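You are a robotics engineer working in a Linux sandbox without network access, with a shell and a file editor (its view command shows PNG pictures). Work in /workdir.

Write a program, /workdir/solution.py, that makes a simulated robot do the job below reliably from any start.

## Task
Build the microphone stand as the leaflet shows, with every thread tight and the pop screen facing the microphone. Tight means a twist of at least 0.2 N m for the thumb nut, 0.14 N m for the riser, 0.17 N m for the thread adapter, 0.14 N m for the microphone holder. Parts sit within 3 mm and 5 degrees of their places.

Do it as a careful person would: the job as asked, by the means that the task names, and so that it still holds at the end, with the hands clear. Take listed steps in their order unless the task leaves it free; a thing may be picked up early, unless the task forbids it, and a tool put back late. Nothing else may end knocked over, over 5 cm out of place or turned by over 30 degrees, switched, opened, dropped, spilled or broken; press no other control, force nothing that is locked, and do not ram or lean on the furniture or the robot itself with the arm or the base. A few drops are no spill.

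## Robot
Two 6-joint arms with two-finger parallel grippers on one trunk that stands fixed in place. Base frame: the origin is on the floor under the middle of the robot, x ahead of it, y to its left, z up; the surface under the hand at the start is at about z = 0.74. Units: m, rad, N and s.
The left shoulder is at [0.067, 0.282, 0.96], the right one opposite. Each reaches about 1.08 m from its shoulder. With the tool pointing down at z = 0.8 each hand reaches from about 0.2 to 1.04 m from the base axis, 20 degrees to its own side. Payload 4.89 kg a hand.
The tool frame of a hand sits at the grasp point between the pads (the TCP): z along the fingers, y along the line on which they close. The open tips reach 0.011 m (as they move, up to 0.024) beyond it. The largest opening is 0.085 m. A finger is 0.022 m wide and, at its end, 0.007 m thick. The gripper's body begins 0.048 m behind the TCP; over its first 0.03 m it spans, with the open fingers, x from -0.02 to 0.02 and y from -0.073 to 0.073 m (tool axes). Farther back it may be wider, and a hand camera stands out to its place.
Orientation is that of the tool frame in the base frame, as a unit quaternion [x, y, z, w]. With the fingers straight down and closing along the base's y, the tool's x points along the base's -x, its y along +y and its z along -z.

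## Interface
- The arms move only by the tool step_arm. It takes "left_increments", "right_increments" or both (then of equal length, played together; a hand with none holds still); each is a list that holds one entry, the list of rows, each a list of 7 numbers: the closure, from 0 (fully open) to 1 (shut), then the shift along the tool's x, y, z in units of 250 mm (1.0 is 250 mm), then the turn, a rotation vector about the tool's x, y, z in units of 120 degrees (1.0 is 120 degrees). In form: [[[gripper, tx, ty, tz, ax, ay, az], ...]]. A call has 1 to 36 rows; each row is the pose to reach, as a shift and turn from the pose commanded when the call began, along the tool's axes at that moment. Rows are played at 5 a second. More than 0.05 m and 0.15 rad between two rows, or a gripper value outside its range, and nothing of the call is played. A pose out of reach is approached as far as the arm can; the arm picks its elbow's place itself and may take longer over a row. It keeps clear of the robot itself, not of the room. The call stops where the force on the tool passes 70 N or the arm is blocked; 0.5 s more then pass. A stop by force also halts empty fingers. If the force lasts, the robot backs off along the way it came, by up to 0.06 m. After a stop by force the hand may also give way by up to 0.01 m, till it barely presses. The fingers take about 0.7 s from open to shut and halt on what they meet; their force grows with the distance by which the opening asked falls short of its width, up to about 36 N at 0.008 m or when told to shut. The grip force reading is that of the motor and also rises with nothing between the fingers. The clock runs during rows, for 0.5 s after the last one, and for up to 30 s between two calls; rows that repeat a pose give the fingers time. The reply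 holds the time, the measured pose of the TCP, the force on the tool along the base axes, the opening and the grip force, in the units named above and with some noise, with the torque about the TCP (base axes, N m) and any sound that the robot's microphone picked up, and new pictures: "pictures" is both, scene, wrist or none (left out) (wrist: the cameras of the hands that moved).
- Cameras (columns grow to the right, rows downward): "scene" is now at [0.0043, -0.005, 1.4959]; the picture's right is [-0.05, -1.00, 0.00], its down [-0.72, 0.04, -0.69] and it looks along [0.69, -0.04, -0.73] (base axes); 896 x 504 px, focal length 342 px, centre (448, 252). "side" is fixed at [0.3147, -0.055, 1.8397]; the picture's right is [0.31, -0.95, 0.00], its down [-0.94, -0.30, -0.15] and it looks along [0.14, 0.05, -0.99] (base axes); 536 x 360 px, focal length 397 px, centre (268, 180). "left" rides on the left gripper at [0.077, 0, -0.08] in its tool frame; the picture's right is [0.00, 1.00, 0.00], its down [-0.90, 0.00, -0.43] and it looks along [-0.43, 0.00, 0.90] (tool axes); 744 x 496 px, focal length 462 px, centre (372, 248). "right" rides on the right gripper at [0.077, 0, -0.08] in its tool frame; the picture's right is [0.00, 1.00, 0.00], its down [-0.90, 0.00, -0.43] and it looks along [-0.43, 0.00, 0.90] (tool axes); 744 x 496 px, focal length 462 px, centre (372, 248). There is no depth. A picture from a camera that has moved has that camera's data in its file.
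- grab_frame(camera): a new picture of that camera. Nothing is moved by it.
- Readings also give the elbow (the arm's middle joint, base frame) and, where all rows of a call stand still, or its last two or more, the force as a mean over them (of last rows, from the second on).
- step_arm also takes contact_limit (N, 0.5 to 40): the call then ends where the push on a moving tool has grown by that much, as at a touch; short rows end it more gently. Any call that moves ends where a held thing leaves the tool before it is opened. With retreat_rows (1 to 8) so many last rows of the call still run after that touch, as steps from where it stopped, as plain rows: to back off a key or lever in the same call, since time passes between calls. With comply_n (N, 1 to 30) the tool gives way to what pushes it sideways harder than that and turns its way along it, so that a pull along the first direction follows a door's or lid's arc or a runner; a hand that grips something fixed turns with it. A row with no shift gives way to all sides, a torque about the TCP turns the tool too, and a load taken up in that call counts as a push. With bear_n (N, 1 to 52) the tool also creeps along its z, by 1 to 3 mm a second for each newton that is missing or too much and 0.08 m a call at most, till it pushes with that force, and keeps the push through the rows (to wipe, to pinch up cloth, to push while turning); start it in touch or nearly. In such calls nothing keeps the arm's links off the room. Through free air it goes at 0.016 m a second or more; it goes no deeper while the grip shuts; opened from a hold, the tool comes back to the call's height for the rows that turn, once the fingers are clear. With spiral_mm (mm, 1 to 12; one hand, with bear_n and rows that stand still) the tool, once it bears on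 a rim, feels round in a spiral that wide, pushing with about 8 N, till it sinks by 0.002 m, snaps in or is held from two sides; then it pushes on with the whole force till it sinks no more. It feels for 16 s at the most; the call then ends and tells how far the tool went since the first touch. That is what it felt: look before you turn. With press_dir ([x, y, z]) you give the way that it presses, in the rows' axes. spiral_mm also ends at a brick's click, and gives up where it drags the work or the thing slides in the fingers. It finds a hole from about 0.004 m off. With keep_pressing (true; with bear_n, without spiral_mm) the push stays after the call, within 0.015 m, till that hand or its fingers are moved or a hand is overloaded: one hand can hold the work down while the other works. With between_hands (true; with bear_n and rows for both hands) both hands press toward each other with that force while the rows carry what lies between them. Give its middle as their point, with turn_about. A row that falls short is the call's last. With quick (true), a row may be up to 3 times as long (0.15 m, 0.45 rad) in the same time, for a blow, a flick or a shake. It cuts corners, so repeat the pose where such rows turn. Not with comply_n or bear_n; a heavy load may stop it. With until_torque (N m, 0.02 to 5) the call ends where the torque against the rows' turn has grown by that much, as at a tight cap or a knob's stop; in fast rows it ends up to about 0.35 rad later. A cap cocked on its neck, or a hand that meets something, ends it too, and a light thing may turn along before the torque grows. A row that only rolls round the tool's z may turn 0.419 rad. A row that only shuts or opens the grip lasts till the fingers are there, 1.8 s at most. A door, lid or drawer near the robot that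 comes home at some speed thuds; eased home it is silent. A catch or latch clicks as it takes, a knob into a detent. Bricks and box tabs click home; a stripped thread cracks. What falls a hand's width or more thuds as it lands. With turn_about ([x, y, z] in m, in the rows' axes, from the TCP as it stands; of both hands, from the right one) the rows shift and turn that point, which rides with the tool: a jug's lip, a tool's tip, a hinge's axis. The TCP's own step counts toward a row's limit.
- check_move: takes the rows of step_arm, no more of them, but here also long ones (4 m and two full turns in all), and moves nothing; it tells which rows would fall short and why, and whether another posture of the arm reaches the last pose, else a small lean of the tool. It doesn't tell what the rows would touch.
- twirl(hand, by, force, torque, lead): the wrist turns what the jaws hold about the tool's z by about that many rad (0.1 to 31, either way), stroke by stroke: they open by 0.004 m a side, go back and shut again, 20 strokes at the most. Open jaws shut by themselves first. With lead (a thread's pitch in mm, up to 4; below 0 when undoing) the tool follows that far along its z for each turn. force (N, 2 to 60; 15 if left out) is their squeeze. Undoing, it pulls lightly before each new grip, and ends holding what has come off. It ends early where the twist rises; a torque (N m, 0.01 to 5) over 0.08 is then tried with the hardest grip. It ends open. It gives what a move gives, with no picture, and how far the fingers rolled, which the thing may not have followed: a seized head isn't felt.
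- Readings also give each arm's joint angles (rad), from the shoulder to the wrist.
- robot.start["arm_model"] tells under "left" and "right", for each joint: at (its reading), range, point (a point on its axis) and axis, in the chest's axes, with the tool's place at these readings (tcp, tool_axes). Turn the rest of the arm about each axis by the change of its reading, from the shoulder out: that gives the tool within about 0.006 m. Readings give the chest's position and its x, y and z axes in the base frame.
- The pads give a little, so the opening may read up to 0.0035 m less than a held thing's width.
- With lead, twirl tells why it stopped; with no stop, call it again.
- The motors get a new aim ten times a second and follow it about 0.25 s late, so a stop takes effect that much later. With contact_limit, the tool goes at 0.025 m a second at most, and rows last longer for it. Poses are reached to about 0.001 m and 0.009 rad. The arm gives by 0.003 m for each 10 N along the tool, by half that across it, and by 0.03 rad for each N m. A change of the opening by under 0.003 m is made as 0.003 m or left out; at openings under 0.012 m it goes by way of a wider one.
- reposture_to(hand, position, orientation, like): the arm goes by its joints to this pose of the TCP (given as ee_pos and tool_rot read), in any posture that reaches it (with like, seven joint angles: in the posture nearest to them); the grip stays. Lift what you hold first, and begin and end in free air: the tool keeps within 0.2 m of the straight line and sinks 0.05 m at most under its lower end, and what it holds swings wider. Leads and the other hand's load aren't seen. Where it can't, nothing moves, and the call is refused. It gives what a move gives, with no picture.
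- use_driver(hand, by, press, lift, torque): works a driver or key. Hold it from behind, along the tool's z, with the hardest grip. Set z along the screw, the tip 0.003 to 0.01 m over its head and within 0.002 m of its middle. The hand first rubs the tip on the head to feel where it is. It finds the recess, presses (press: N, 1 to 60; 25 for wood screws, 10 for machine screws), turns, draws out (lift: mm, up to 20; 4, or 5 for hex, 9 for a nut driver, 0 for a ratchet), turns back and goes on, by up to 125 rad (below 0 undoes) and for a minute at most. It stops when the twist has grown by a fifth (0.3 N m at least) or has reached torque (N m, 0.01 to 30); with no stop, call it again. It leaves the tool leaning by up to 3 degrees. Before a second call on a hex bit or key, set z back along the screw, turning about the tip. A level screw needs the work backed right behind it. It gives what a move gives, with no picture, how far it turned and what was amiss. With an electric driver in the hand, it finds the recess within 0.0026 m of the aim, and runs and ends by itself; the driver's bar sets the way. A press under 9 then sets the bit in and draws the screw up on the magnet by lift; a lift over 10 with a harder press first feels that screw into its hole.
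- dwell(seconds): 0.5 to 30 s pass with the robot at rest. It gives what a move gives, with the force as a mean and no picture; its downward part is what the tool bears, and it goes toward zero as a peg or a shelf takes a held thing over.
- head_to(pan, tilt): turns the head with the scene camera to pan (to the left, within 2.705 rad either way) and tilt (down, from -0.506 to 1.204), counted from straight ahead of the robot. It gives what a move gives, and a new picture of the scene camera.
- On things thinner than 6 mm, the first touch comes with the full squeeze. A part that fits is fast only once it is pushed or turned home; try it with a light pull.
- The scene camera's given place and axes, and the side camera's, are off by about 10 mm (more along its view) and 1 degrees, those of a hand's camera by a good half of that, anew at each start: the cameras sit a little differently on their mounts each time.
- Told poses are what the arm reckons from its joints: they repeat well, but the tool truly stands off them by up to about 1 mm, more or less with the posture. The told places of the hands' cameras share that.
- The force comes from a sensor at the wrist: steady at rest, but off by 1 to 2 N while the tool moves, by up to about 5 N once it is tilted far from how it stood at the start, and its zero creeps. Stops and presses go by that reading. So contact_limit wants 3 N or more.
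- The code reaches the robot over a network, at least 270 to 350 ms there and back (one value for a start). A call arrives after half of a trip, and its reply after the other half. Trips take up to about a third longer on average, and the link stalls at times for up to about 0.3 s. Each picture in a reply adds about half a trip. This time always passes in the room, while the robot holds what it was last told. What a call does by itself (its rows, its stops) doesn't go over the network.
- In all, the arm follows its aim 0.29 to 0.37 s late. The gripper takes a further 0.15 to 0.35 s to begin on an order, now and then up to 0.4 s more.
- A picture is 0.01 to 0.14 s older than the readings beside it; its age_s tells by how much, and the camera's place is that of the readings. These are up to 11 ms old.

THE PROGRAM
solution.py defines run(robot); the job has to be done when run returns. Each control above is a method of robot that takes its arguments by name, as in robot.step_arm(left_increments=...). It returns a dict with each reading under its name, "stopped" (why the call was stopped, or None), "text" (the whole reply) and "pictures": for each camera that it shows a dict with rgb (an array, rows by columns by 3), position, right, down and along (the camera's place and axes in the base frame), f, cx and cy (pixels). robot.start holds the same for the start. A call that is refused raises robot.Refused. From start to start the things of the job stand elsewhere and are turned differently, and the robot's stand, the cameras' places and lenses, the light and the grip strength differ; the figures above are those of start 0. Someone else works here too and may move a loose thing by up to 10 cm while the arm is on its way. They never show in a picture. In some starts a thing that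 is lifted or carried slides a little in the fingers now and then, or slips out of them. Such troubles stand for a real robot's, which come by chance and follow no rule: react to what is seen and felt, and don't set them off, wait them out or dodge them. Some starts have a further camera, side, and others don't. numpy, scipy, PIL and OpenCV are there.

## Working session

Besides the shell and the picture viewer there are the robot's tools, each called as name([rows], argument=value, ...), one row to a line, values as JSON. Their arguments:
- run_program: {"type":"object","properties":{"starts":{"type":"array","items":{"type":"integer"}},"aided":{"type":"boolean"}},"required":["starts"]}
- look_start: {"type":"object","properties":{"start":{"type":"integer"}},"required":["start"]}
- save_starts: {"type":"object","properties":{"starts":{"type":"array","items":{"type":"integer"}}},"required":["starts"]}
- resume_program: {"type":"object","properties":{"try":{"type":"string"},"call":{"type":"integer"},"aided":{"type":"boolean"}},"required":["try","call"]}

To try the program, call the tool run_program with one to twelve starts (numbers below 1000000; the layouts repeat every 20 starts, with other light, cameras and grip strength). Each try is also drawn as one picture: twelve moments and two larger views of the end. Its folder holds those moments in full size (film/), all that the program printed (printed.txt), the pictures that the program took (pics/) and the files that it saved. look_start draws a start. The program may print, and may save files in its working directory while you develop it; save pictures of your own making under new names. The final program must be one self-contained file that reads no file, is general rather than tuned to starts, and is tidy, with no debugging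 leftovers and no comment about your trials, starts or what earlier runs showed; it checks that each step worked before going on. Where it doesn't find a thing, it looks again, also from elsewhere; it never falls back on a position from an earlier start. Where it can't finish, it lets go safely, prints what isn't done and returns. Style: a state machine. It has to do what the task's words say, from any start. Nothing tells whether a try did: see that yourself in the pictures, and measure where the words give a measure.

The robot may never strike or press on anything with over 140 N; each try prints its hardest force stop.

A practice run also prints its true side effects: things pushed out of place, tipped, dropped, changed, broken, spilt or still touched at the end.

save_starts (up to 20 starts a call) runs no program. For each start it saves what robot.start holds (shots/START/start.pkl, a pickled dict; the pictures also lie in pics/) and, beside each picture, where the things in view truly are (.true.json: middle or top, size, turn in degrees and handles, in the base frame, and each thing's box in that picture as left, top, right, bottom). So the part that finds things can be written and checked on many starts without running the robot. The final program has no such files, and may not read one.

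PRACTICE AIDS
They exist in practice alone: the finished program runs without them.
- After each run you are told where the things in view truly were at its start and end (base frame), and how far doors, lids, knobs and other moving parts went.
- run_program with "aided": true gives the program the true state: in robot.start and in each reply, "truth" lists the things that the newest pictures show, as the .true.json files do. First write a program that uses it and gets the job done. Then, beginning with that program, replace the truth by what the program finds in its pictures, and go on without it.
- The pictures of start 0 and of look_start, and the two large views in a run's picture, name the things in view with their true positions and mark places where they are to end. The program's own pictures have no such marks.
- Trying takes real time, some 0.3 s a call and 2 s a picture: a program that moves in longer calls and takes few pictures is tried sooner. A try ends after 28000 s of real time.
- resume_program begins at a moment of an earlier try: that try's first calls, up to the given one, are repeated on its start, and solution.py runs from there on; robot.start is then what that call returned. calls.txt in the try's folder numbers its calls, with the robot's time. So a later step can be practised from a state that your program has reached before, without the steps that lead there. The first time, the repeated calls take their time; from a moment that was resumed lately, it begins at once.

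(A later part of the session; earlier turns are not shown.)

```bash
cd /workdir && for s in 1 2 3 4 6 8 10 12 13 14 15; do echo "== $s"; grep -E 'DROP|RECOVERED|!!|plan |END' runs/014_start$s/log.txt | grep -v "didn't close" | grep -v 'dropped$' | cut -c1-125 | awk '{$1=$1};1' | sed 's/cost [0-9.]* //; s/roll [-0-9.]* //; s/open [0-9]* //' | tr '\n' ';' ; echo; done
```

```text
== 1
plan was:S0@0.558,0.253/83 lean 0 tip -1.5;DROP washer [ 18.6 -36. 35.8] 0.0;plan was:S0@0.578,0.214/80 lean 0 tip 0.8;RECOVERED washer tries 3;plan pla:9@0.808,0.274/78 lean 9 tip 8.0;DROP plate [-24. -71.9 47.4] -0.0;plan pla:S0@0.781,0.195/73 lean 0 tip 8.0;RECOVERED plate tries 3;plan mic:S0@0.646,-0.279/60 lean 0 tip 66.0;DROP microphone [16.6 64.3 52. ] -0.0;plan mic:86@0.741,-0.179/82 lean 26 tip 78.3 -> 0.54,-0.08 tilt 0;plan mic:29@0.539,-0.060/64 lean 19 tip 52.8 -> 0.52,-0.06 tilt 0;plan mic:86@0.532,-0.057/78 lean 26 tip 78.3 -> 0.53,-0.08 tilt 0;plan mic:0@0.531,-0.077/79 lean 0 tip 66.0;RECOVERED microphone tries 6;plan nut:S0@0.559,0.174/75 lean 0 tip 4.0;DROP nut [ 1.3 -2.1 51.5] 0.0;plan nut:S0@0.561,0.171/79 lean 0 tip 4.0;RECOVERED nut tries 3;END t804 0;
== 2
plan was:S0@0.621,0.255/79 lean 0 tip -1.5;DROP washer [ 1.1 -20.8 62.6] -0.0;plan was:S0@0.622,0.230/78 lean 0 tip 0.8;RECOVERED washer tries 3;plan hol:S0@0.662,-0.247/82 lean 40 tip 19.5 -> 0.84,-0.35 tilt 0;plan hol:S0@0.842,-0.346/90 lean 0 tip 15.0;DROP holder [ -3.8 5.8 139.1] 0.0;plan hol:91@0.837,-0.318/89 lean 9 tip 23.2 -> 0.87,-0.32 tilt 90;plan hol:90@0.859,-0.332/91 lean 40 tip 9.0 -> 0.86,-0.33 tilt 0;plan hol:S0@0.859,-0.332/90 lean 0 tip 15.0;RECOVERED holder tries 6;plan col:S0@0.526,-0.293/78 lean 0 tip -1.5;DROP collar [ 5.4 14.5 41. ] -0.0;plan col:17@0.534,-0.274/87 lean 11 tip 2.4 -> 0.49,-0.11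 tilt 0;plan col:16@0.534,-0.274/87 lean 30 tip 2.4 -> 0.49,-0.11 tilt 0;plan col:S0@0.494,-0.114/90 lean 0 tip 0.8;RECOVERED collar tries 6;plan bus:S0@0.619,0.135/86 lean 0 tip 3.0;DROP bush [ 5.9 -52.8 36. ] 0.0;plan bus:S0@0.625,0.087/87 lean 0 tip 3.0;RECOVERED bush tries 3;END t881 0;
== 3
plan nut:S0@0.618,0.409/87 lean 0 tip 4.0;DROP nut [-0.6 -6.6 62.1] -0.0;plan nut:S0@0.617,0.396/81 lean 0 tip 4.0;RECOVERED nut tries 3;plan win:S0@0.569,-0.280/92 lean 0 tip 12.0;DROP windscreen [ 2.6 47.3 47.3] -0.0;plan win:S0@0.572,-0.232/95 lean 0 tip 12.0;RECOVERED windscreen tries 3;plan ris:90@0.457,-0.137/77 lean 10 tip 11.3 -> 0.41,0.01 tilt 90;plan ris:90@0.422,0.027/86 lean 50 tip 13.1 -> 0.42,0.03 tilt 0;!! #110 TROUBLE in set_down: the riser has slipped out of the fingers;plan ris:90@0.432,0.010/89 lean 40 tip 8.0 -> 0.43,0.01 tilt 0;plan ris:S0@0.432,0.010/90 lean 0 tip 14.0;DROP riser [37.2 10.7 59.4] -0.0;plan ris:S0@0.471,0.022/86 lean 0 tip 14.0;!! #173 TROUBLE in pick: the riser has slipped out of the fingers;!! GAVE UP riser;plan was:S0@0.570,0.354/75 lean 0 tip -1.5;DROP washer [ 0.4 -8.8 50.7] -0.0;plan was:35@0.570,0.342/76 lean 28 tip 1.6 -> 0.63,0.32 tilt 0;plan was:S0@0.630,0.321/90 lean 0 tip 0.8;RECOVERED washer tries 4;END t1103 0;
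== 4
plan pla:S0@0.796,0.198/66 lean 0 tip 8.0;DROP plate [-43.4 -62.4 69.1] 0.0;plan pla:10@0.754,0.128/66 lean 10 tip 8.0;RECOVERED plate tries 3;plan mic:S0@0.597,-0.368/77 lean 0 tip 66.0;DROP microphone [ 1.5 6.4 45.1] 0.0;plan mic:S0@0.598,-0.360/71 lean 0 tip 66.0;RECOVERED microphone tries 3;plan ada:S0@0.794,-0.349/68 lean 7 tip 4.8;DROP adapter [-26.2 59.4 224.9] -0.0;plan ada:S0@0.765,-0.280/76 lean 14 tip 5.6;RECOVERED adapter tries 3;plan was:S0@0.718,0.256/73 lean 0 tip -1.5;DROP washer [-11.2 -43.2 49.1] 0.0;plan was:12@0.707,0.209/68 lean 6 tip 1.6;plan was:S0@0.710,0.211/71 lean 0 tip 0.8;plan was:S0@0.710,0.210/71 lean 0 tip 0.8;plan was:S0@0.711,0.210/71 lean 0 tip 0.8;RECOVERED washer tries 9;END t741 0;
== 6
plan col:S0@0.617,-0.301/77 lean 0 tip -1.5;DROP collar [ 6.6 43.2 44.8] -0.0;plan ris:91@0.624,-0.253/72 lean 11 tip 32.3 -> 0.63,-0.49 tilt 90;plan col:21@0.625,-0.284/83 lean 21 tip 0.8 -> 0.56,-0.46 tilt 0;plan col:S0@0.565,-0.464/90 lean 0 tip 0.8;RECOVERED collar tries 5;plan hol:S0@0.681,-0.261/73 lean 0 tip 15.0;DROP holder [-2.9 29.8 55.3] 0.0;plan hol:90@0.645,-0.230/77 lean 40 tip 9.0 -> 0.78,-0.13 tilt 0;plan hol:S0@0.785,-0.130/90 lean 0 tip 15.0;RECOVERED holder tries 4;plan was:S0@0.720,0.254/79 lean 0 tip -1.5;DROP washer [-12. -52.2 57.2] -0.0;plan bus:S0@0.720,0.189/83 lean 0 tip 5.0 -> 0.80,0.15 tilt 0;plan was:S0@0.707,0.198/78 lean 0 tip 0.8;plan was:S0@0.706,0.198/78 lean 0 tip 0.8;plan was:S0@0.708,0.200/77 lean 14 tip 2.4;plan was:S0@0.707,0.200/77 lean 14 tip 2.4;plan was:S0@0.707,0.200/77 lean 0 tip 0.8;plan was:S0@0.708,0.202/78 lean 14 tip 2.4;!! GAVE UP washer;plan nut:S0@0.693,0.357/77 lean 0 tip 4.0;DROP nut [-0.9 -9.6 64. ] -0.0;plan nut:S0@0.692,0.341/76 lean 0 tip 4.0;RECOVERED nut tries 3;END t999 0;
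== 8
plan mic:S0@0.521,-0.300/71 lean 0 tip 66.0;DROP microphone [ -1.2 26.1 112.8] 43.85;plan mic:86@0.531,-0.298/87 lean 26 tip 62.6 -> 0.51,-0.44 tilt 0;plan mic:S0@0.512,-0.438/77 lean 0 tip 66.0;RECOVERED microphone tries 4;plan pla:9@0.713,0.306/81 lean 9 tip 8.0;DROP plate [-37.1 -51.6 45.7] 33.29;plan pla:8@0.654,0.254/80 lean 8 tip 8.0;RECOVERED plate tries 3;plan bus:S0@0.570,0.185/85 lean 0 tip 3.0;DROP bush [-13.4 -32.6 34.3] -11.45;plan bus:S0@0.562,0.151/88 lean 0 tip 3.0;RECOVERED bush tries 3;plan win:30@0.596,-0.347/85 lean 20 tip 13.4 -> 0.66,-0.43 tilt 0;plan win:S0@0.655,-0.428/91 lean 0 tip 12.0;DROP windscreen [-12.2 36.3 40.3] -23.28;plan win:S0@0.680,-0.392/91 lean 0 tip 12.0;RECOVERED windscreen tries 4;END t658 0;
== 10
plan nut:S0@0.652,0.324/84 lean 0 tip 4.0;DROP nut [-18.4 -74.2 63.1] -26.31;plan nut:S0@0.642,0.233/77 lean 7 tip 9.8;RECOVERED nut tries 3;plan ada:S0@0.572,-0.327/84 lean 0 tip 4.0;DROP adapter [-0.7 12.4 35.4] 1.15;plan ada:120@0.532,-0.345/81 lean 10 tip 4.6 -> 0.54,-0.48 tilt 90;plan ada:90@0.559,-0.482/84 lean 0 tip 11.2 -> 0.55,-0.50 tilt 90;plan ada:91@0.565,-0.501/87 lean 51 tip 8.1 -> 0.56,-0.50 tilt 0;plan ada:S0@0.565,-0.501/90 lean 0 tip 4.0;RECOVERED adapter tries 6;plan col:S0@0.513,-0.306/81 lean 0 tip -1.5;DROP collar [ 9.3 54.6 67. ] 30.76;plan col:S0@0.478,-0.227/84 lean 0 tip 0.8;RECOVERED collar tries 3;plan was:S0@0.565,0.254/85 lean 0 tip -1.5;DROP washer [ -1.2 -76.4 43.5] 29.28;plan was:S0@0.550,0.168/83 lean 0 tip 0.8;plan was:S0@0.551,0.168/83 lean 0 tip 0.8;plan was:S0@0.551,0.168/83 lean 14 tip 2.4;plan was:S0@0.552,0.169/83 lean 0 tip 0.8;plan was:S0@0.551,0.168/83 lean 14 tip 2.4;plan was:S0@0.552,0.169/83 lean 0 tip 0.8;END t979 0;
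== 12
plan win:S0@0.614,-0.381/84 lean 0 tip 12.0;DROP windscreen [ -3. 20. 187.6] 40.21;plan win:S0@0.590,-0.357/89 lean 0 tip 12.0;RECOVERED windscreen tries 3;plan hol:S0@0.493,-0.216/78 lean 0 tip 15.0;DROP holder [ 5.3 13.6 39.2] -13.51;plan hol:S0@0.508,-0.196/81 lean 0 tip 15.0;RECOVERED holder tries 3;plan nut:S0@0.570,0.320/81 lean 0 tip 4.0;DROP nut [ -1.1 -54. 65.9] -34.64;plan nut:12@0.591,0.263/81 lean 9 tip 7.5 -> 0.65,0.30 tilt 0;plan nut:S0@0.652,0.303/90 lean 0 tip 4.0;RECOVERED nut tries 4;plan mic:S0@0.538,-0.335/70 lean 0 tip 66.0;DROP microphone [ 5.4 68.4 51.7] -44.75;plan mic:108@0.530,-0.270/75 lean 49 tip 68.2 -> 0.43,-0.49 tilt 0;plan mic:S0@0.431,-0.489/78 lean 0 tip 66.0;RECOVERED microphone tries 4;END t697 0;
== 13
plan was:S0@0.559,0.304/80 lean 0 tip -1.5;DROP washer [ 31.6 -61.1 62.4] 31.98;plan was:S0@0.576,0.242/76 lean 0 tip 0.8;plan was:S0@0.576,0.245/76 lean 0 tip 0.8;plan was:S0@0.578,0.242/76 lean 0 tip 0.8;!! #69 TROUBLE in pick: the washer has slipped out of the fingers;plan was:S0@0.578,0.246/76 lean 0 tip 0.8;plan was:S0@0.577,0.246/76 lean 0 tip 0.8;plan was:S0@0.578,0.249/76 lean 0 tip 0.8;!! GAVE UP washer;plan nut:S0@0.744,0.408/87 lean 0 tip 4.0;DROP nut [ -2. -20.8 67.9] -38.05;plan nut:S0@0.762,0.389/80 lean 0 tip 4.0;RECOVERED nut tries 3;plan pla:S0@0.734,0.279/77 lean 0 tip 8.0;DROP plate [ -4.5 -48.8 66.4] -44.76;plan pla:8@0.758,0.223/80 lean 8 tip 8.0;RECOVERED plate tries 3;plan ada:S0@0.542,-0.346/82 lean 0 tip 4.0;DROP adapter [33.7 71.4 62.5] -19.23;plan ada:S0@0.590,-0.270/81 lean 0 tip 7.0;RECOVERED adapter tries 3;END t745 0;
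== 14
plan bus:S0@0.464,0.134/84 lean 0 tip 3.0;DROP bush [ 21.4 -62.3 58.1] -12.51;plan bus:S0@0.550,0.076/82 lean 0 tip 3.0;RECOVERED bush tries 3;plan was:S0@0.519,0.254/86 lean 0 tip -1.5;DROP washer [ 0.3 -68.6 51.9] 12.72;plan was:S0@0.503,0.159/85 lean 0 tip 0.8;plan was:S0@0.506,0.159/86 lean 0 tip 0.8;RECOVERED washer tries 5;plan mic:S0@0.499,-0.315/51 lean 0 tip 66.0;DROP microphone [ 5. 61.1 98.7] 19.47;plan mic:86@0.539,-0.236/71 lean 27 tip 82.9 -> 0.47,-0.46 tilt 90;plan mic:86@0.512,-0.482/67 lean 46 tip 78.0 -> 0.51,-0.50 tilt 0;plan mic:S0@0.513,-0.500/67 lean 0 tip 66.0;RECOVERED microphone tries 5;plan hol:S0@0.530,-0.197/66 lean 0 tip 15.0;DROP holder [ -2.3 45.9 142.5] 22.17;plan hol:90@0.566,-0.142/75 lean 32 tip 30.8 -> 0.37,-0.08 tilt 0;plan hol:S0@0.365,-0.082/67 lean 0 tip 15.0;!! #199 TROUBLE in pick: the holder isn't where it was seen;plan hol:S0@0.366,0.006/68 lean 0 tip 15.0;RECOVERED holder tries 6;END t862 0;
== 15
plan nut:S0@0.518,0.415/86 lean 0 tip 4.0;DROP nut [ 8.8 -55.2 43.8] 28.42;plan nut:13@0.520,0.357/90 lean 13 tip 4.0 -> 0.46,0.54 tilt 0;!! #56 TROUBLE in set_down: the nut has slipped out of the fingers;plan nut:S0@0.461,0.534/82 lean 0 tip 4.0;RECOVERED nut tries 5;plan col:S0@0.469,-0.179/78 lean 0 tip -1.5;DROP collar [ 2.2 3.1 35.9] 6.44;plan col:35@0.458,-0.182/79 lean 21 tip 2.4 -> 0.46,-0.36 tilt 0;plan col:S0@0.458,-0.362/90 lean 0 tip 0.8;RECOVERED collar tries 4;plan win:21@0.541,-0.303/86 lean 11 tip 13.4 -> 0.56,-0.38 tilt 0;plan win:S0@0.561,-0.382/79 lean 0 tip 12.0;DROP windscreen [ 2.3 57.4 48.3] -13.92;plan win:96@0.699,-0.368/79 lean 36 tip 9.6 -> 0.70,-0.39 tilt 0;plan win:S0@0.700,-0.389/80 lean 0 tip 12.0;RECOVERED windscreen tries 5;plan pla:S0@0.685,0.356/80 lean 0 tip 8.0;DROP plate [-27.1 -73.4 63.8]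 25.33;plan pla:9@0.646,0.291/83 lean 9 tip 8.0;RECOVERED plate tries 3;END t871 0;
```

```bash
cd /workdir && grep -E 'STEADY|lean \[|LEAN|MOUNT|!!' runs/014_start17/log.txt | cut -c1-140
```

```text
#28 t127 MOUNT r 0:pop screen 
   lean [ 1.3  1.5 -4.5] TRUE [ 1.5 -4.  -0.1] tilt 2
#33 t143 STEADY r 0:pop screen 
   lean [-2.3 -0.1  0.1] TRUE [-1.9  4.1  0. ] tilt 2
#46 t185 STEADY r 0:pop screen 
   lean [ 1.4 -0.1 -0.9] TRUE [ 1.1 -3.9  0.1] tilt 2
#59 t231 STEADY r 0:pop screen 
   lean [-2.2 -0.   0. ] TRUE [-1.9  4.   0. ] tilt 2
#72 t277 STEADY r 0:pop screen 
   lean [ 1.4 -0.1 -0.9] TRUE [ 1.4 -4.1  0.2] tilt 2
   LEAN [ 2.1  0.2 -0.3] 0.69 TRUE [ 1.4 -4.1  0.2] tilt 2
#92 t346 MOUNT r 0:pop screen 
   lean [ 0.   0.1 -0.1] TRUE [-0.2 -0.1 -0.1] tilt 0
   LEAN [ 0.2  0.1 -0.2] 0.87 TRUE [-0.2 -0.1 -0.1] tilt 0
#104 t379 MOUNT r 0:pop screen 
   lean [ 0.1  0.  -0.3] TRUE [-0.4 -0.2 -0.2] tilt 0
   LEAN [ 0.2  0.1 -0. ] 0.85 TRUE [ 0.6 -0.2 -0.2] tilt 0
#116 t411 MOUNT r 0:pop screen 
   lean [-0.   0.   0.1] TRUE [-0.6 -0.2 -0.1] tilt 0
   LEAN [0.2 0.1 0.1] 0.81 TRUE [-0.6 -0.2 -0.1] tilt 0
#128 t443 MOUNT r 0:pop screen 
   lean [-0.   0.  -0.2] TRUE [-0.4  0.   0. ] tilt 0
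   LEAN [ 0.1  0.1 -0.2] 0.85 TRUE [-0.4  0.   0. ] tilt 0
#140 t476 MOUNT r 0:pop screen 
   lean [ 1.1 -2.   0.1] TRUE [-3.4 -4.2  0. ] tilt 3
#149 t506 STEADY r 0:pop screen 
   lean [-0.2  2.2  0.1] TRUE [3.3 1.  0. ] tilt 2
#162 t548 STEADY r 0:pop screen 
   lean [-0.2  2.2  0.2] TRUE [ 3.1  1.2 -0. ] tilt 2
#175 t594 STEADY r 0:pop screen 
   lean [-2.3 -0.   0. ] TRUE [-1.9  4.3 -0.1] tilt 2
   lean [-1.4 -0.   2.4] TRUE [-1.5  3.9 -0.2] tilt 2
#189 t647 STEADY r 0:pop screen 
   lean [-2.3 -0.   0.1] TRUE [-1.7  4.   0. ] tilt 2
   LEAN [-2.   0.1  2. ] 0.43 TRUE [-1.7  4.   0. ] tilt 2
#209 t715 MOUNT r 0:pop screen 
   lean [ 0. -0.  0.] TRUE [-0.5 -0.4 -0. ] tilt 0
   LEAN [0.1 0.1 0. ] 0.87 TRUE [-0.5 -0.4 -0. ] tilt 0
#221 t748 MOUNT r 0:pop screen 
   lean [ 1.1  2.  -0.1] TRUE [ 4.7 -1.2  0. ] tilt 2
#228 t768 STEADY r 0:pop screen 
   lean [-0.2 -2.1 -0.9] TRUE [-4.8 -1.  -0.1] tilt 2
#241 t810 STEADY r 0:pop screen 
   lean [-0.2  2.2  0.2] TRUE [ 3.1  1.2 -0. ] tilt 2
#254 t855 STEADY r 0:pop screen 
   lean [-0.2  2.2  0.2] TRUE [ 3.3  1.1 -0. ] tilt 2
#267 t900 STEADY r 0:pop screen 
   lean [-0.2  0.   0.1] TRUE [-0.6  0.1 -0.3] tilt 0
   LEAN [-0.1  0.   0.2] 0.73 TRUE [-0.6  0.1 -0.3] tilt 0
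#287 t968 MOUNT r 0:pop screen 
   lean [-0.1 -1.9 -0.1] TRUE [-4.4 -2.2 -0.2] tilt 2
#292 t982 STEADY r 0:pop screen 
   lean [-0.2  2.2  0.8] TRUE [ 4.1  0.9 -0.1] tilt 2
#305 t1024 STEADY r 0:pop screen 
   lean [-0.2  2.1  0.9] TRUE [4.4 1.1 0.1] tilt 2
#318 t1070 STEADY r 0:pop screen 
   lean [-0.2  2.1  0.6] TRUE [4.  0.9 0.1] tilt 2
#331 t1115 STEADY r 0:pop screen 
   lean [-0.2 -1.3 -0. ] TRUE [-3.  -1.1  0.1] tilt 1
```

```bash
cd /workdir && cat an14.py; python3 an14.py 014_start17 33 75 | cut -c1-170
```

```text
from lib import *
run=sys.argv[1]; a,b=int(sys.argv[2]),int(sys.argv[3])
C=calls(run)
for n in range(a,b):
    name,k,r=C[n]
    ts=r.get('truth') or []
    if isinstance(ts,dict): ts=ts.get('things',[])
    p=[t for t in ts if t.get('name')=='pop screen']
    h='right' if 'right_increments' in k else 'left'
    print(n,name,round(r['t'],1),len(k.get(h+'_increments',[[]])[0]),'pic' if r.get('pictures') else '',np.array(r[h+'_ee_pos'])*1e3,round(r[h+'_finger_gap']*1e3,1),[{k:v for k,v in t.items() if k not in('box','name','size')} for t in p])
33 step_arm 142.8 7 pic [ 451.9  -77.2 1037.3] 16.0 [{'centre': [0.454, -0.081, 0.876], 'yaw': 18.0, 'tilt': 2, 'foot_top_z': [0.76, 0.992]}]
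34 step_arm 147.3 3  [ 451.6  -77.2 1035.2] 16.0 [{'centre': [0.454, -0.081, 0.876], 'yaw': 18.0, 'tilt': 2, 'foot_top_z': [0.76, 0.992]}]
35 step_arm 149.3 3  [ 451.6  -77.2 1035.3] 28.0 [{'centre': [0.454, -0.081, 0.876], 'yaw': 18.0, 'tilt': 2, 'foot_top_z': [0.76, 0.992]}]
36 step_arm 153.4 16  [452.1 -77.2 994.6] 28.0 [{'centre': [0.454, -0.081, 0.876], 'yaw': 18.0, 'tilt': 2, 'foot_top_z': [0.76, 0.992]}]
37 step_arm 155.4 3  [452.1 -77.2 994.6] 8.0 [{'centre': [0.452, -0.077, 0.876], 'yaw': 18.0, 'tilt': 0, 'foot_top_z': [0.76, 0.992]}]
38 step_arm 158.8 12  [452.1 -77.2 994.6] 8.0 [{'centre': [0.452, -0.077, 0.876], 'yaw': 18.0, 'tilt': 0, 'foot_top_z': [0.76, 0.992]}]
39 step_arm 160.9 3  [452.1 -77.2 994.6] 28.0 [{'centre': [0.451, -0.073, 0.876], 'yaw': 18.0, 'tilt': 2, 'foot_top_z': [0.76, 0.992]}]
40 step_arm 166.5 23  [ 452.2  -77.5 1034.6] 28.0 [{'centre': [0.451, -0.073, 0.876], 'yaw': 18.0, 'tilt': 2, 'foot_top_z': [0.76, 0.992]}]
41 step_arm 168.9 3  [ 452.2  -77.5 1034.6] 85.2 [{'centre': [0.451, -0.073, 0.876], 'yaw': 18.0, 'tilt': 2, 'foot_top_z': [0.76, 0.992]}]
42 step_arm 174.7 24  [452.3 -77.6 969.6] 85.2 [{'centre': [0.451, -0.073, 0.876], 'yaw': 18.0, 'tilt': 2, 'foot_top_z': [0.76, 0.992]}]
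43 step_arm 176.8 3  [452.3 -77.6 968.5] 69.2 [{'centre': [0.451, -0.073, 0.876], 'yaw': 18.0, 'tilt': 2, 'foot_top_z': [0.76, 0.992]}]
44 step_arm 180.2 12  [452.3 -77.6 968.5] 69.2 [{'centre': [0.451, -0.073, 0.876], 'yaw': 18.0, 'tilt': 2, 'foot_top_z': [0.76, 0.992]}]
45 step_arm 182.4 3  [452.3 -77.6 968.5] 85.2 [{'centre': [0.451, -0.073, 0.876], 'yaw': 18.0, 'tilt': 2, 'foot_top_z': [0.76, 0.992]}]
46 step_arm 185.1 9 pic [ 451.6  -77.7 1036.8] 85.2 [{'centre': [0.451, -0.073, 0.876], 'yaw': 18.0, 'tilt': 2, 'foot_top_z': [0.76, 0.992]}]
47 step_arm 192.9 18  [ 452.5  -77.7 1034.9] 85.2 [{'centre': [0.451, -0.073, 0.876], 'yaw': 18.0, 'tilt': 2, 'foot_top_z': [0.76, 0.992]}]
48 step_arm 195.3 3  [ 452.5  -77.7 1034.9] 27.6 [{'centre': [0.451, -0.073, 0.876], 'yaw': 18.0, 'tilt': 2, 'foot_top_z': [0.76, 0.992]}]
49 step_arm 199.5 16  [452.8 -77.6 994.5] 27.6 [{'centre': [0.451, -0.073, 0.876], 'yaw': 18.0, 'tilt': 2, 'foot_top_z': [0.76, 0.992]}]
50 step_arm 201.5 3  [452.8 -77.6 994.5] 7.2 [{'centre': [0.453, -0.077, 0.876], 'yaw': 18.0, 'tilt': 0, 'foot_top_z': [0.76, 0.992]}]
51 step_arm 204.9 12  [452.8 -77.6 994.5] 7.2 [{'centre': [0.453, -0.078, 0.876], 'yaw': 18.0, 'tilt': 0, 'foot_top_z': [0.76, 0.992]}]
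52 step_arm 206.8 3  [452.8 -77.6 994.5] 28.4 [{'centre': [0.454, -0.081, 0.876], 'yaw': 18.0, 'tilt': 2, 'foot_top_z': [0.76, 0.992]}]
53 step_arm 212.4 23  [ 452.6  -77.9 1034.6] 28.4 [{'centre': [0.454, -0.081, 0.876], 'yaw': 18.0, 'tilt': 2, 'foot_top_z': [0.76, 0.992]}]
54 step_arm 214.8 3  [ 452.6  -77.9 1034.6] 85.2 [{'centre': [0.454, -0.081, 0.876], 'yaw': 18.0, 'tilt': 2, 'foot_top_z': [0.76, 0.992]}]
55 step_arm 220.6 24  [452.9 -77.6 969.4] 85.2 [{'centre': [0.454, -0.081, 0.876], 'yaw': 18.0, 'tilt': 2, 'foot_top_z': [0.76, 0.992]}]
56 step_arm 222.5 3  [452.9 -77.6 968.4] 69.2 [{'centre': [0.454, -0.081, 0.876], 'yaw': 18.0, 'tilt': 2, 'foot_top_z': [0.76, 0.992]}]
57 step_arm 225.9 12  [452.9 -77.6 968.4] 69.2 [{'centre': [0.454, -0.081, 0.876], 'yaw': 18.0, 'tilt': 2, 'foot_top_z': [0.76, 0.992]}]
58 step_arm 227.8 3  [452.9 -77.6 968.4] 85.2 [{'centre': [0.454, -0.081, 0.876], 'yaw': 18.0, 'tilt': 2, 'foot_top_z': [0.76, 0.992]}]
59 step_arm 230.8 10 pic [ 452.5  -77.9 1038.1] 85.2 [{'centre': [0.454, -0.081, 0.876], 'yaw': 18.0, 'tilt': 2, 'foot_top_z': [0.76, 0.992]}]
60 step_arm 238.6 18  [ 452.6  -77.1 1034.6] 85.2 [{'centre': [0.454, -0.081, 0.876], 'yaw': 18.0, 'tilt': 2, 'foot_top_z': [0.76, 0.992]}]
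61 step_arm 241.0 3  [ 452.6  -77.1 1034.6] 28.0 [{'centre': [0.454, -0.081, 0.876], 'yaw': 18.0, 'tilt': 2, 'foot_top_z': [0.76, 0.992]}]
62 step_arm 245.1 16  [452.7 -77.2 994.6] 28.0 [{'centre': [0.454, -0.081, 0.876], 'yaw': 18.0, 'tilt': 2, 'foot_top_z': [0.76, 0.992]}]
63 step_arm 247.3 3  [452.7 -77.2 994.7] 8.4 [{'centre': [0.452, -0.077, 0.876], 'yaw': 18.0, 'tilt': 0, 'foot_top_z': [0.76, 0.992]}]
64 step_arm 250.7 12  [452.7 -77.2 994.7] 8.4 [{'centre': [0.453, -0.077, 0.876], 'yaw': 18.0, 'tilt': 0, 'foot_top_z': [0.76, 0.992]}]
65 step_arm 252.9 3  [452.7 -77.2 994.7] 28.4 [{'centre': [0.451, -0.074, 0.876], 'yaw': 18.0, 'tilt': 2, 'foot_top_z': [0.76, 0.992]}]
66 step_arm 258.4 23  [ 452.6  -77.2 1034.4] 28.4 [{'centre': [0.451, -0.074, 0.876], 'yaw': 18.0, 'tilt': 2, 'foot_top_z': [0.76, 0.992]}]
67 step_arm 260.8 3  [ 452.6  -77.2 1034.5] 85.2 [{'centre': [0.451, -0.074, 0.876], 'yaw': 18.0, 'tilt': 2, 'foot_top_z': [0.76, 0.992]}]
68 step_arm 266.5 24  [453.2 -77.5 969.2] 85.2 [{'centre': [0.451, -0.074, 0.876], 'yaw': 18.0, 'tilt': 2, 'foot_top_z': [0.76, 0.992]}]
69 step_arm 268.5 3  [453.1 -77.3 968.5] 69.2 [{'centre': [0.451, -0.073, 0.876], 'yaw': 18.0, 'tilt': 2, 'foot_top_z': [0.76, 0.992]}]
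70 step_arm 271.9 12  [453.1 -77.3 968.5] 69.2 [{'centre': [0.451, -0.073, 0.876], 'yaw': 18.0, 'tilt': 2, 'foot_top_z': [0.76, 0.992]}]
71 step_arm 273.8 3  [453.1 -77.3 968.5] 85.2 [{'centre': [0.451, -0.073, 0.876], 'yaw': 18.0, 'tilt': 2, 'foot_top_z': [0.76, 0.992]}]
72 step_arm 276.6 9 pic [ 453.   -77.4 1037. ] 85.2 [{'centre': [0.451, -0.073, 0.876], 'yaw': 18.0, 'tilt': 2, 'foot_top_z': [0.76, 0.992]}]
73 step_arm 284.5 18  [ 452.8  -77.5 1034.1] 85.2 [{'centre': [0.451, -0.073, 0.876], 'yaw': 18.0, 'tilt': 2, 'foot_top_z': [0.76, 0.992]}]
74 step_arm 286.7 3  [ 452.9  -77.5 1034.1] 28.0 [{'centre': [0.451, -0.073, 0.876], 'yaw': 18.0, 'tilt': 2, 'foot_top_z': [0.76, 0.992]}]
```

```bash
cd /workdir && sed -n '/DROP riser/,/GAVE UP/p' runs/014_start3/log.txt | cut -c1-220; sed -n '/#56 TROUBLE/,+6p' runs/014_start15/log.txt | cut -c1-200; grep -B10 '#56 TROUBLE' runs/014_start15/log.txt | cut -c1-200
```

```text
   DROP riser [37.2 10.7 59.4] -0.0
#143 t562 RECOVER l 0:riser try 6
#145 t567 SEARCH l 0:riser try 6
   base True  [-0.2  0.1 -0.3] 0.05 m 0.91
   survey 0.50,0.03 3 new  | gone ris:S0@0.498,0.029/90 | missing {'riser': 1}
#150 t587 SEARCH l 0:riser try 6
   base True  [-0.6  0.6  0.3] 0.08 m 0.89
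   survey 0.56,-0.18 3 new win:S0@0.572,-0.392/85 col:S0@0.470,-0.180/79 | gone win:S0@0.572,-0.391/90 col:S0@0.471,-0.181/78 | missing {'riser': 1}
#154 t608 SEARCH r 0:riser try 6
   base True  [ 0.7 -0.3 -0.1] 0.1 m 0.88
   survey 0.59,0.06 3 new  | gone  | missing {'riser': 1}
#158 t631 SEARCH r 0:riser try 6
   base True  [-0.1 -0.6  0.2] -0.22 m 0.93
   survey 0.56,0.33 3 new  | gone  | missing {'riser': 1}
#162 t653 SEARCH l 0:riser try 6
   base True  [-0.6  1.  -0.4] 0.09 m 0.88
   survey 0.56,-0.18 3 new ris:S0@0.471,0.022/86 | gone  | missing {}
#167 t680 PICK l 0:riser try 7
   plan ris:S0@0.471,0.022/86 cost 0.0 lean 0 roll -0.0 open 32 tip 14.0 
   loose True [ 0.9 -0.8  0. ] 0.0 m 0.81 of 0.86 tone 0.8
   grip 14.6 21.6 24.6 [-0.4 -0.7 -0. ] [-0.7 -0.1  0.3]
   note #173 stopped in row 10 (left hand): the held thing left the tool; the commanded pose is now the measured one
!! #173 TROUBLE in pick: the riser has slipped out of the fingers
#173 t700 RECOVER l 0:riser try 8
#175 t705 SEARCH l 0:riser try 8
   base True  [ 0.7 -0.7  0.2] -0.07 m 0.91
   survey 0.47,0.02 3 new pop:0@0.650,-0.150/93 | gone pop:0@0.650,-0.150/85 ris:S0@0.471,0.021/90 | missing {'riser': 1}
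#180 t724 SEARCH l 0:riser try 8
   base True  [ 0.   0.3 -0.3] 0.03 m 0.91
   survey 0.50,-0.08 3 new  | gone  | missing {'riser': 1}
#184 t747 SEARCH l 0:riser try 8
   survey 0.50,-0.37 3 new pop:0@0.650,-0.149/95 | gone pop:0@0.650,-0.150/93 | missing {'riser': 1}
#188 t768 SEARCH r 0:riser try 8
   base True  [-0.6  0.2  0.2] 0.01 m 0.87
   survey 0.91,-0.08 3 new  | gone  | missing {'riser': 1}
#192 t788 SEARCH r 0:riser try 8
   survey 0.91,-0.37 3 new  | gone  | missing {'riser': 1}
#195 t805 SEARCH r 0:riser try 8
   base True  [ 0.6 -0.9  0.1] -0.05 m 0.92
   survey 0.50,0.22 3 new  | gone  | missing {'riser': 1}
#199 t829 SEARCH l 0:riser try 8
   base True  [-0.2  0.1 -0.1] 0.02 m 0.9
   survey 0.91,0.22 3 new  | gone  | missing {'riser': 1}
#202 t847 SEARCH l 0:riser try 8
   survey 0.50,0.52 3 new  | gone  | missing {'riser': 1}
#206 t868 SEARCH l 0:riser try 8
   survey 0.91,0.52 3 new  | gone  | missing {'riser': 1}
!! GAVE UP riser
!! #56 TROUBLE in set_down: the nut has slipped out of the fingers
#56 t288 RECOVER l 0:nut try 4
#58 t294 SEARCH l 0:nut try 4
   survey 0.46,0.54 3 new nut:S0@0.461,0.534/82 was:S0@0.518,0.349/71 | gone nut:S0@0.460,0.537/90 | missing {}
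#63 t312 PICK l 0:nut try 5
   plan nut:S0@0.461,0.534/82 cost 0.1 lean 0 roll -0.1 open 36 tip 4.0 
   loose True [0.4 0.1 0. ] 0.0 m 0.82 of 0.82 tone 0.99
#44 t228 SEARCH l 0:nut try 2
   base True  [ 0.4  2.2 -0.1] 0.07 m 0.73
   survey 0.56,-0.18 3 new ris:89@0.512,-0.163/66 pop:0@0.650,-0.149/70 | gone ris:90@0.512,-0.165/80 pop:0@0.649,-0.150/87 | missing {'washer': 1}
#49 t266 PICK l 0:nut try 3
   plan nut:13@0.520,0.357/90 cost 0.1 lean 13 roll -0.9 open 41 tip 4.0 -> 0.46,0.54 tilt 0
   loose True [-0.1 -0.  -0.1] 1.56 m 0.9 of 0.9 tone 0.97
   grip 19.0 26.4 32.8 [0.7 0.1 0.2] [-0.7 -0.4 -1.3]
   feel False [ 0.5 -0.1  0.2] [-0.3 -0.6 -2.7] gap 26
#55 t284 SET_DOWN l 0:nut try 3
   note #56 stopped in row 12 (left hand): the held thing left the tool; the commanded pose is now the measured one
!! #56 TROUBLE in set_down: the nut has slipped out of the fingers
```

```bash
cd /workdir && cat grab.py replay.py; (time python3 grab.py 014_start3) 2>&1 | tail -4
```

```text
"""replays a run and pickles the scene and views at every survey, load and seat sighting"""
import sys,pickle,copy,replay,numpy as np
run=sys.argv[1]; m=replay.load(run); out=[]
def P(p): return (p.p.copy(),p.R.copy())
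def T(t): return dict(kind=t.kind,pose=P(t.pose),match=t.match,standing=t.standing)
def S(s): return dict(bench=(s.bench.height,s.bench.low,s.bench.high),base=T(s.base),fixtures={k:T(t) for k,t in s.fixtures.items()},loose=[T(t) for t in s.loose],done=s.done)
oi=m.View.__init__
def init(self,picture,camera,gap): oi(self,picture,camera,gap); self.n=m.ROBOT.n; self.hand=m.JOB.arm.name
m.View.__init__=init
def V(v): return dict(n=v.n,hand=v.hand,gap=v.gap,offset=P(v.camera.offset),zoom=v.camera.zoom,wood=v.camera.wood)
def hook(owner,name,rec):
    old=getattr(owner,name)
    def new(*a,**k): out.append(dict(what=name,n=m.ROBOT.n,scene=S(m.JOB.scene),**rec(*a,**k))); return old(*a,**k)
    setattr(owner,name,new)
hook(m.Scene,'take_in',lambda s,views,c:dict(views=[V(v) for v in views],centre=c))
hook(m.Scene,'sight_seated',lambda s,view,step:dict(views=[V(v) for v in (view if isinstance(view,list) else [view])]))
hook(m.Scene,'sight_loose',lambda s,view,t:dict(views=[V(view)],thing=T(t)))
hook(m,'sight_load',lambda view,load,*a:dict(views=[V(view)],thing=T(load)))
replay.play(m,run); pickle.dump(out,open(f'/workdir/runs/{run}/moments.pkl','wb'))
"""replays a recorded run through the solution that ran it; hook(name,fn) wraps functions"""
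import sys,io,pickle,numpy as np,rd,contextlib
class Done(Exception): pass
class Robot:
    class Refused(Exception): pass
    def __init__(s,run,stop=10**9):
        s.c=rd.calls(run,pics=False); s.start=rd.unpack(s.c[0][2]); s.n=0; s.t=0; s.stop=stop
    def __getattr__(s,name):
        if name.startswith('__'): raise AttributeError(name)
        def f(**k):
            if s.n+1>=min(len(s.c),s.stop+1): raise Done
            s.n+=1; n,kk,r=s.c[s.n]
            assert n==name,(s.n,n,name)
            if 'refused' in r: raise s.Refused(r['refused'])
            s.t=r['t']; s.last=r; return rd.unpack(r)
        return f
def load(run):
    import os; os.chdir(f"/workdir/runs/{run}")
    g={'__name__':'sol'}; import types; m=types.ModuleType('sol'); sys.modules['sol']=m
    exec(compile(open(f'/workdir/runs/{run}/solution.py').read(),'sol.py','exec'),m.__dict__); m.LOG=io.StringIO(); return m
def play(m,run,stop=10**9):
    r=Robot(run,stop)
    try: m.run(r)
    except Done: pass
    return m.JOB

real	1m49.308s
user	1m48.777s
sys	0m0.527s
```

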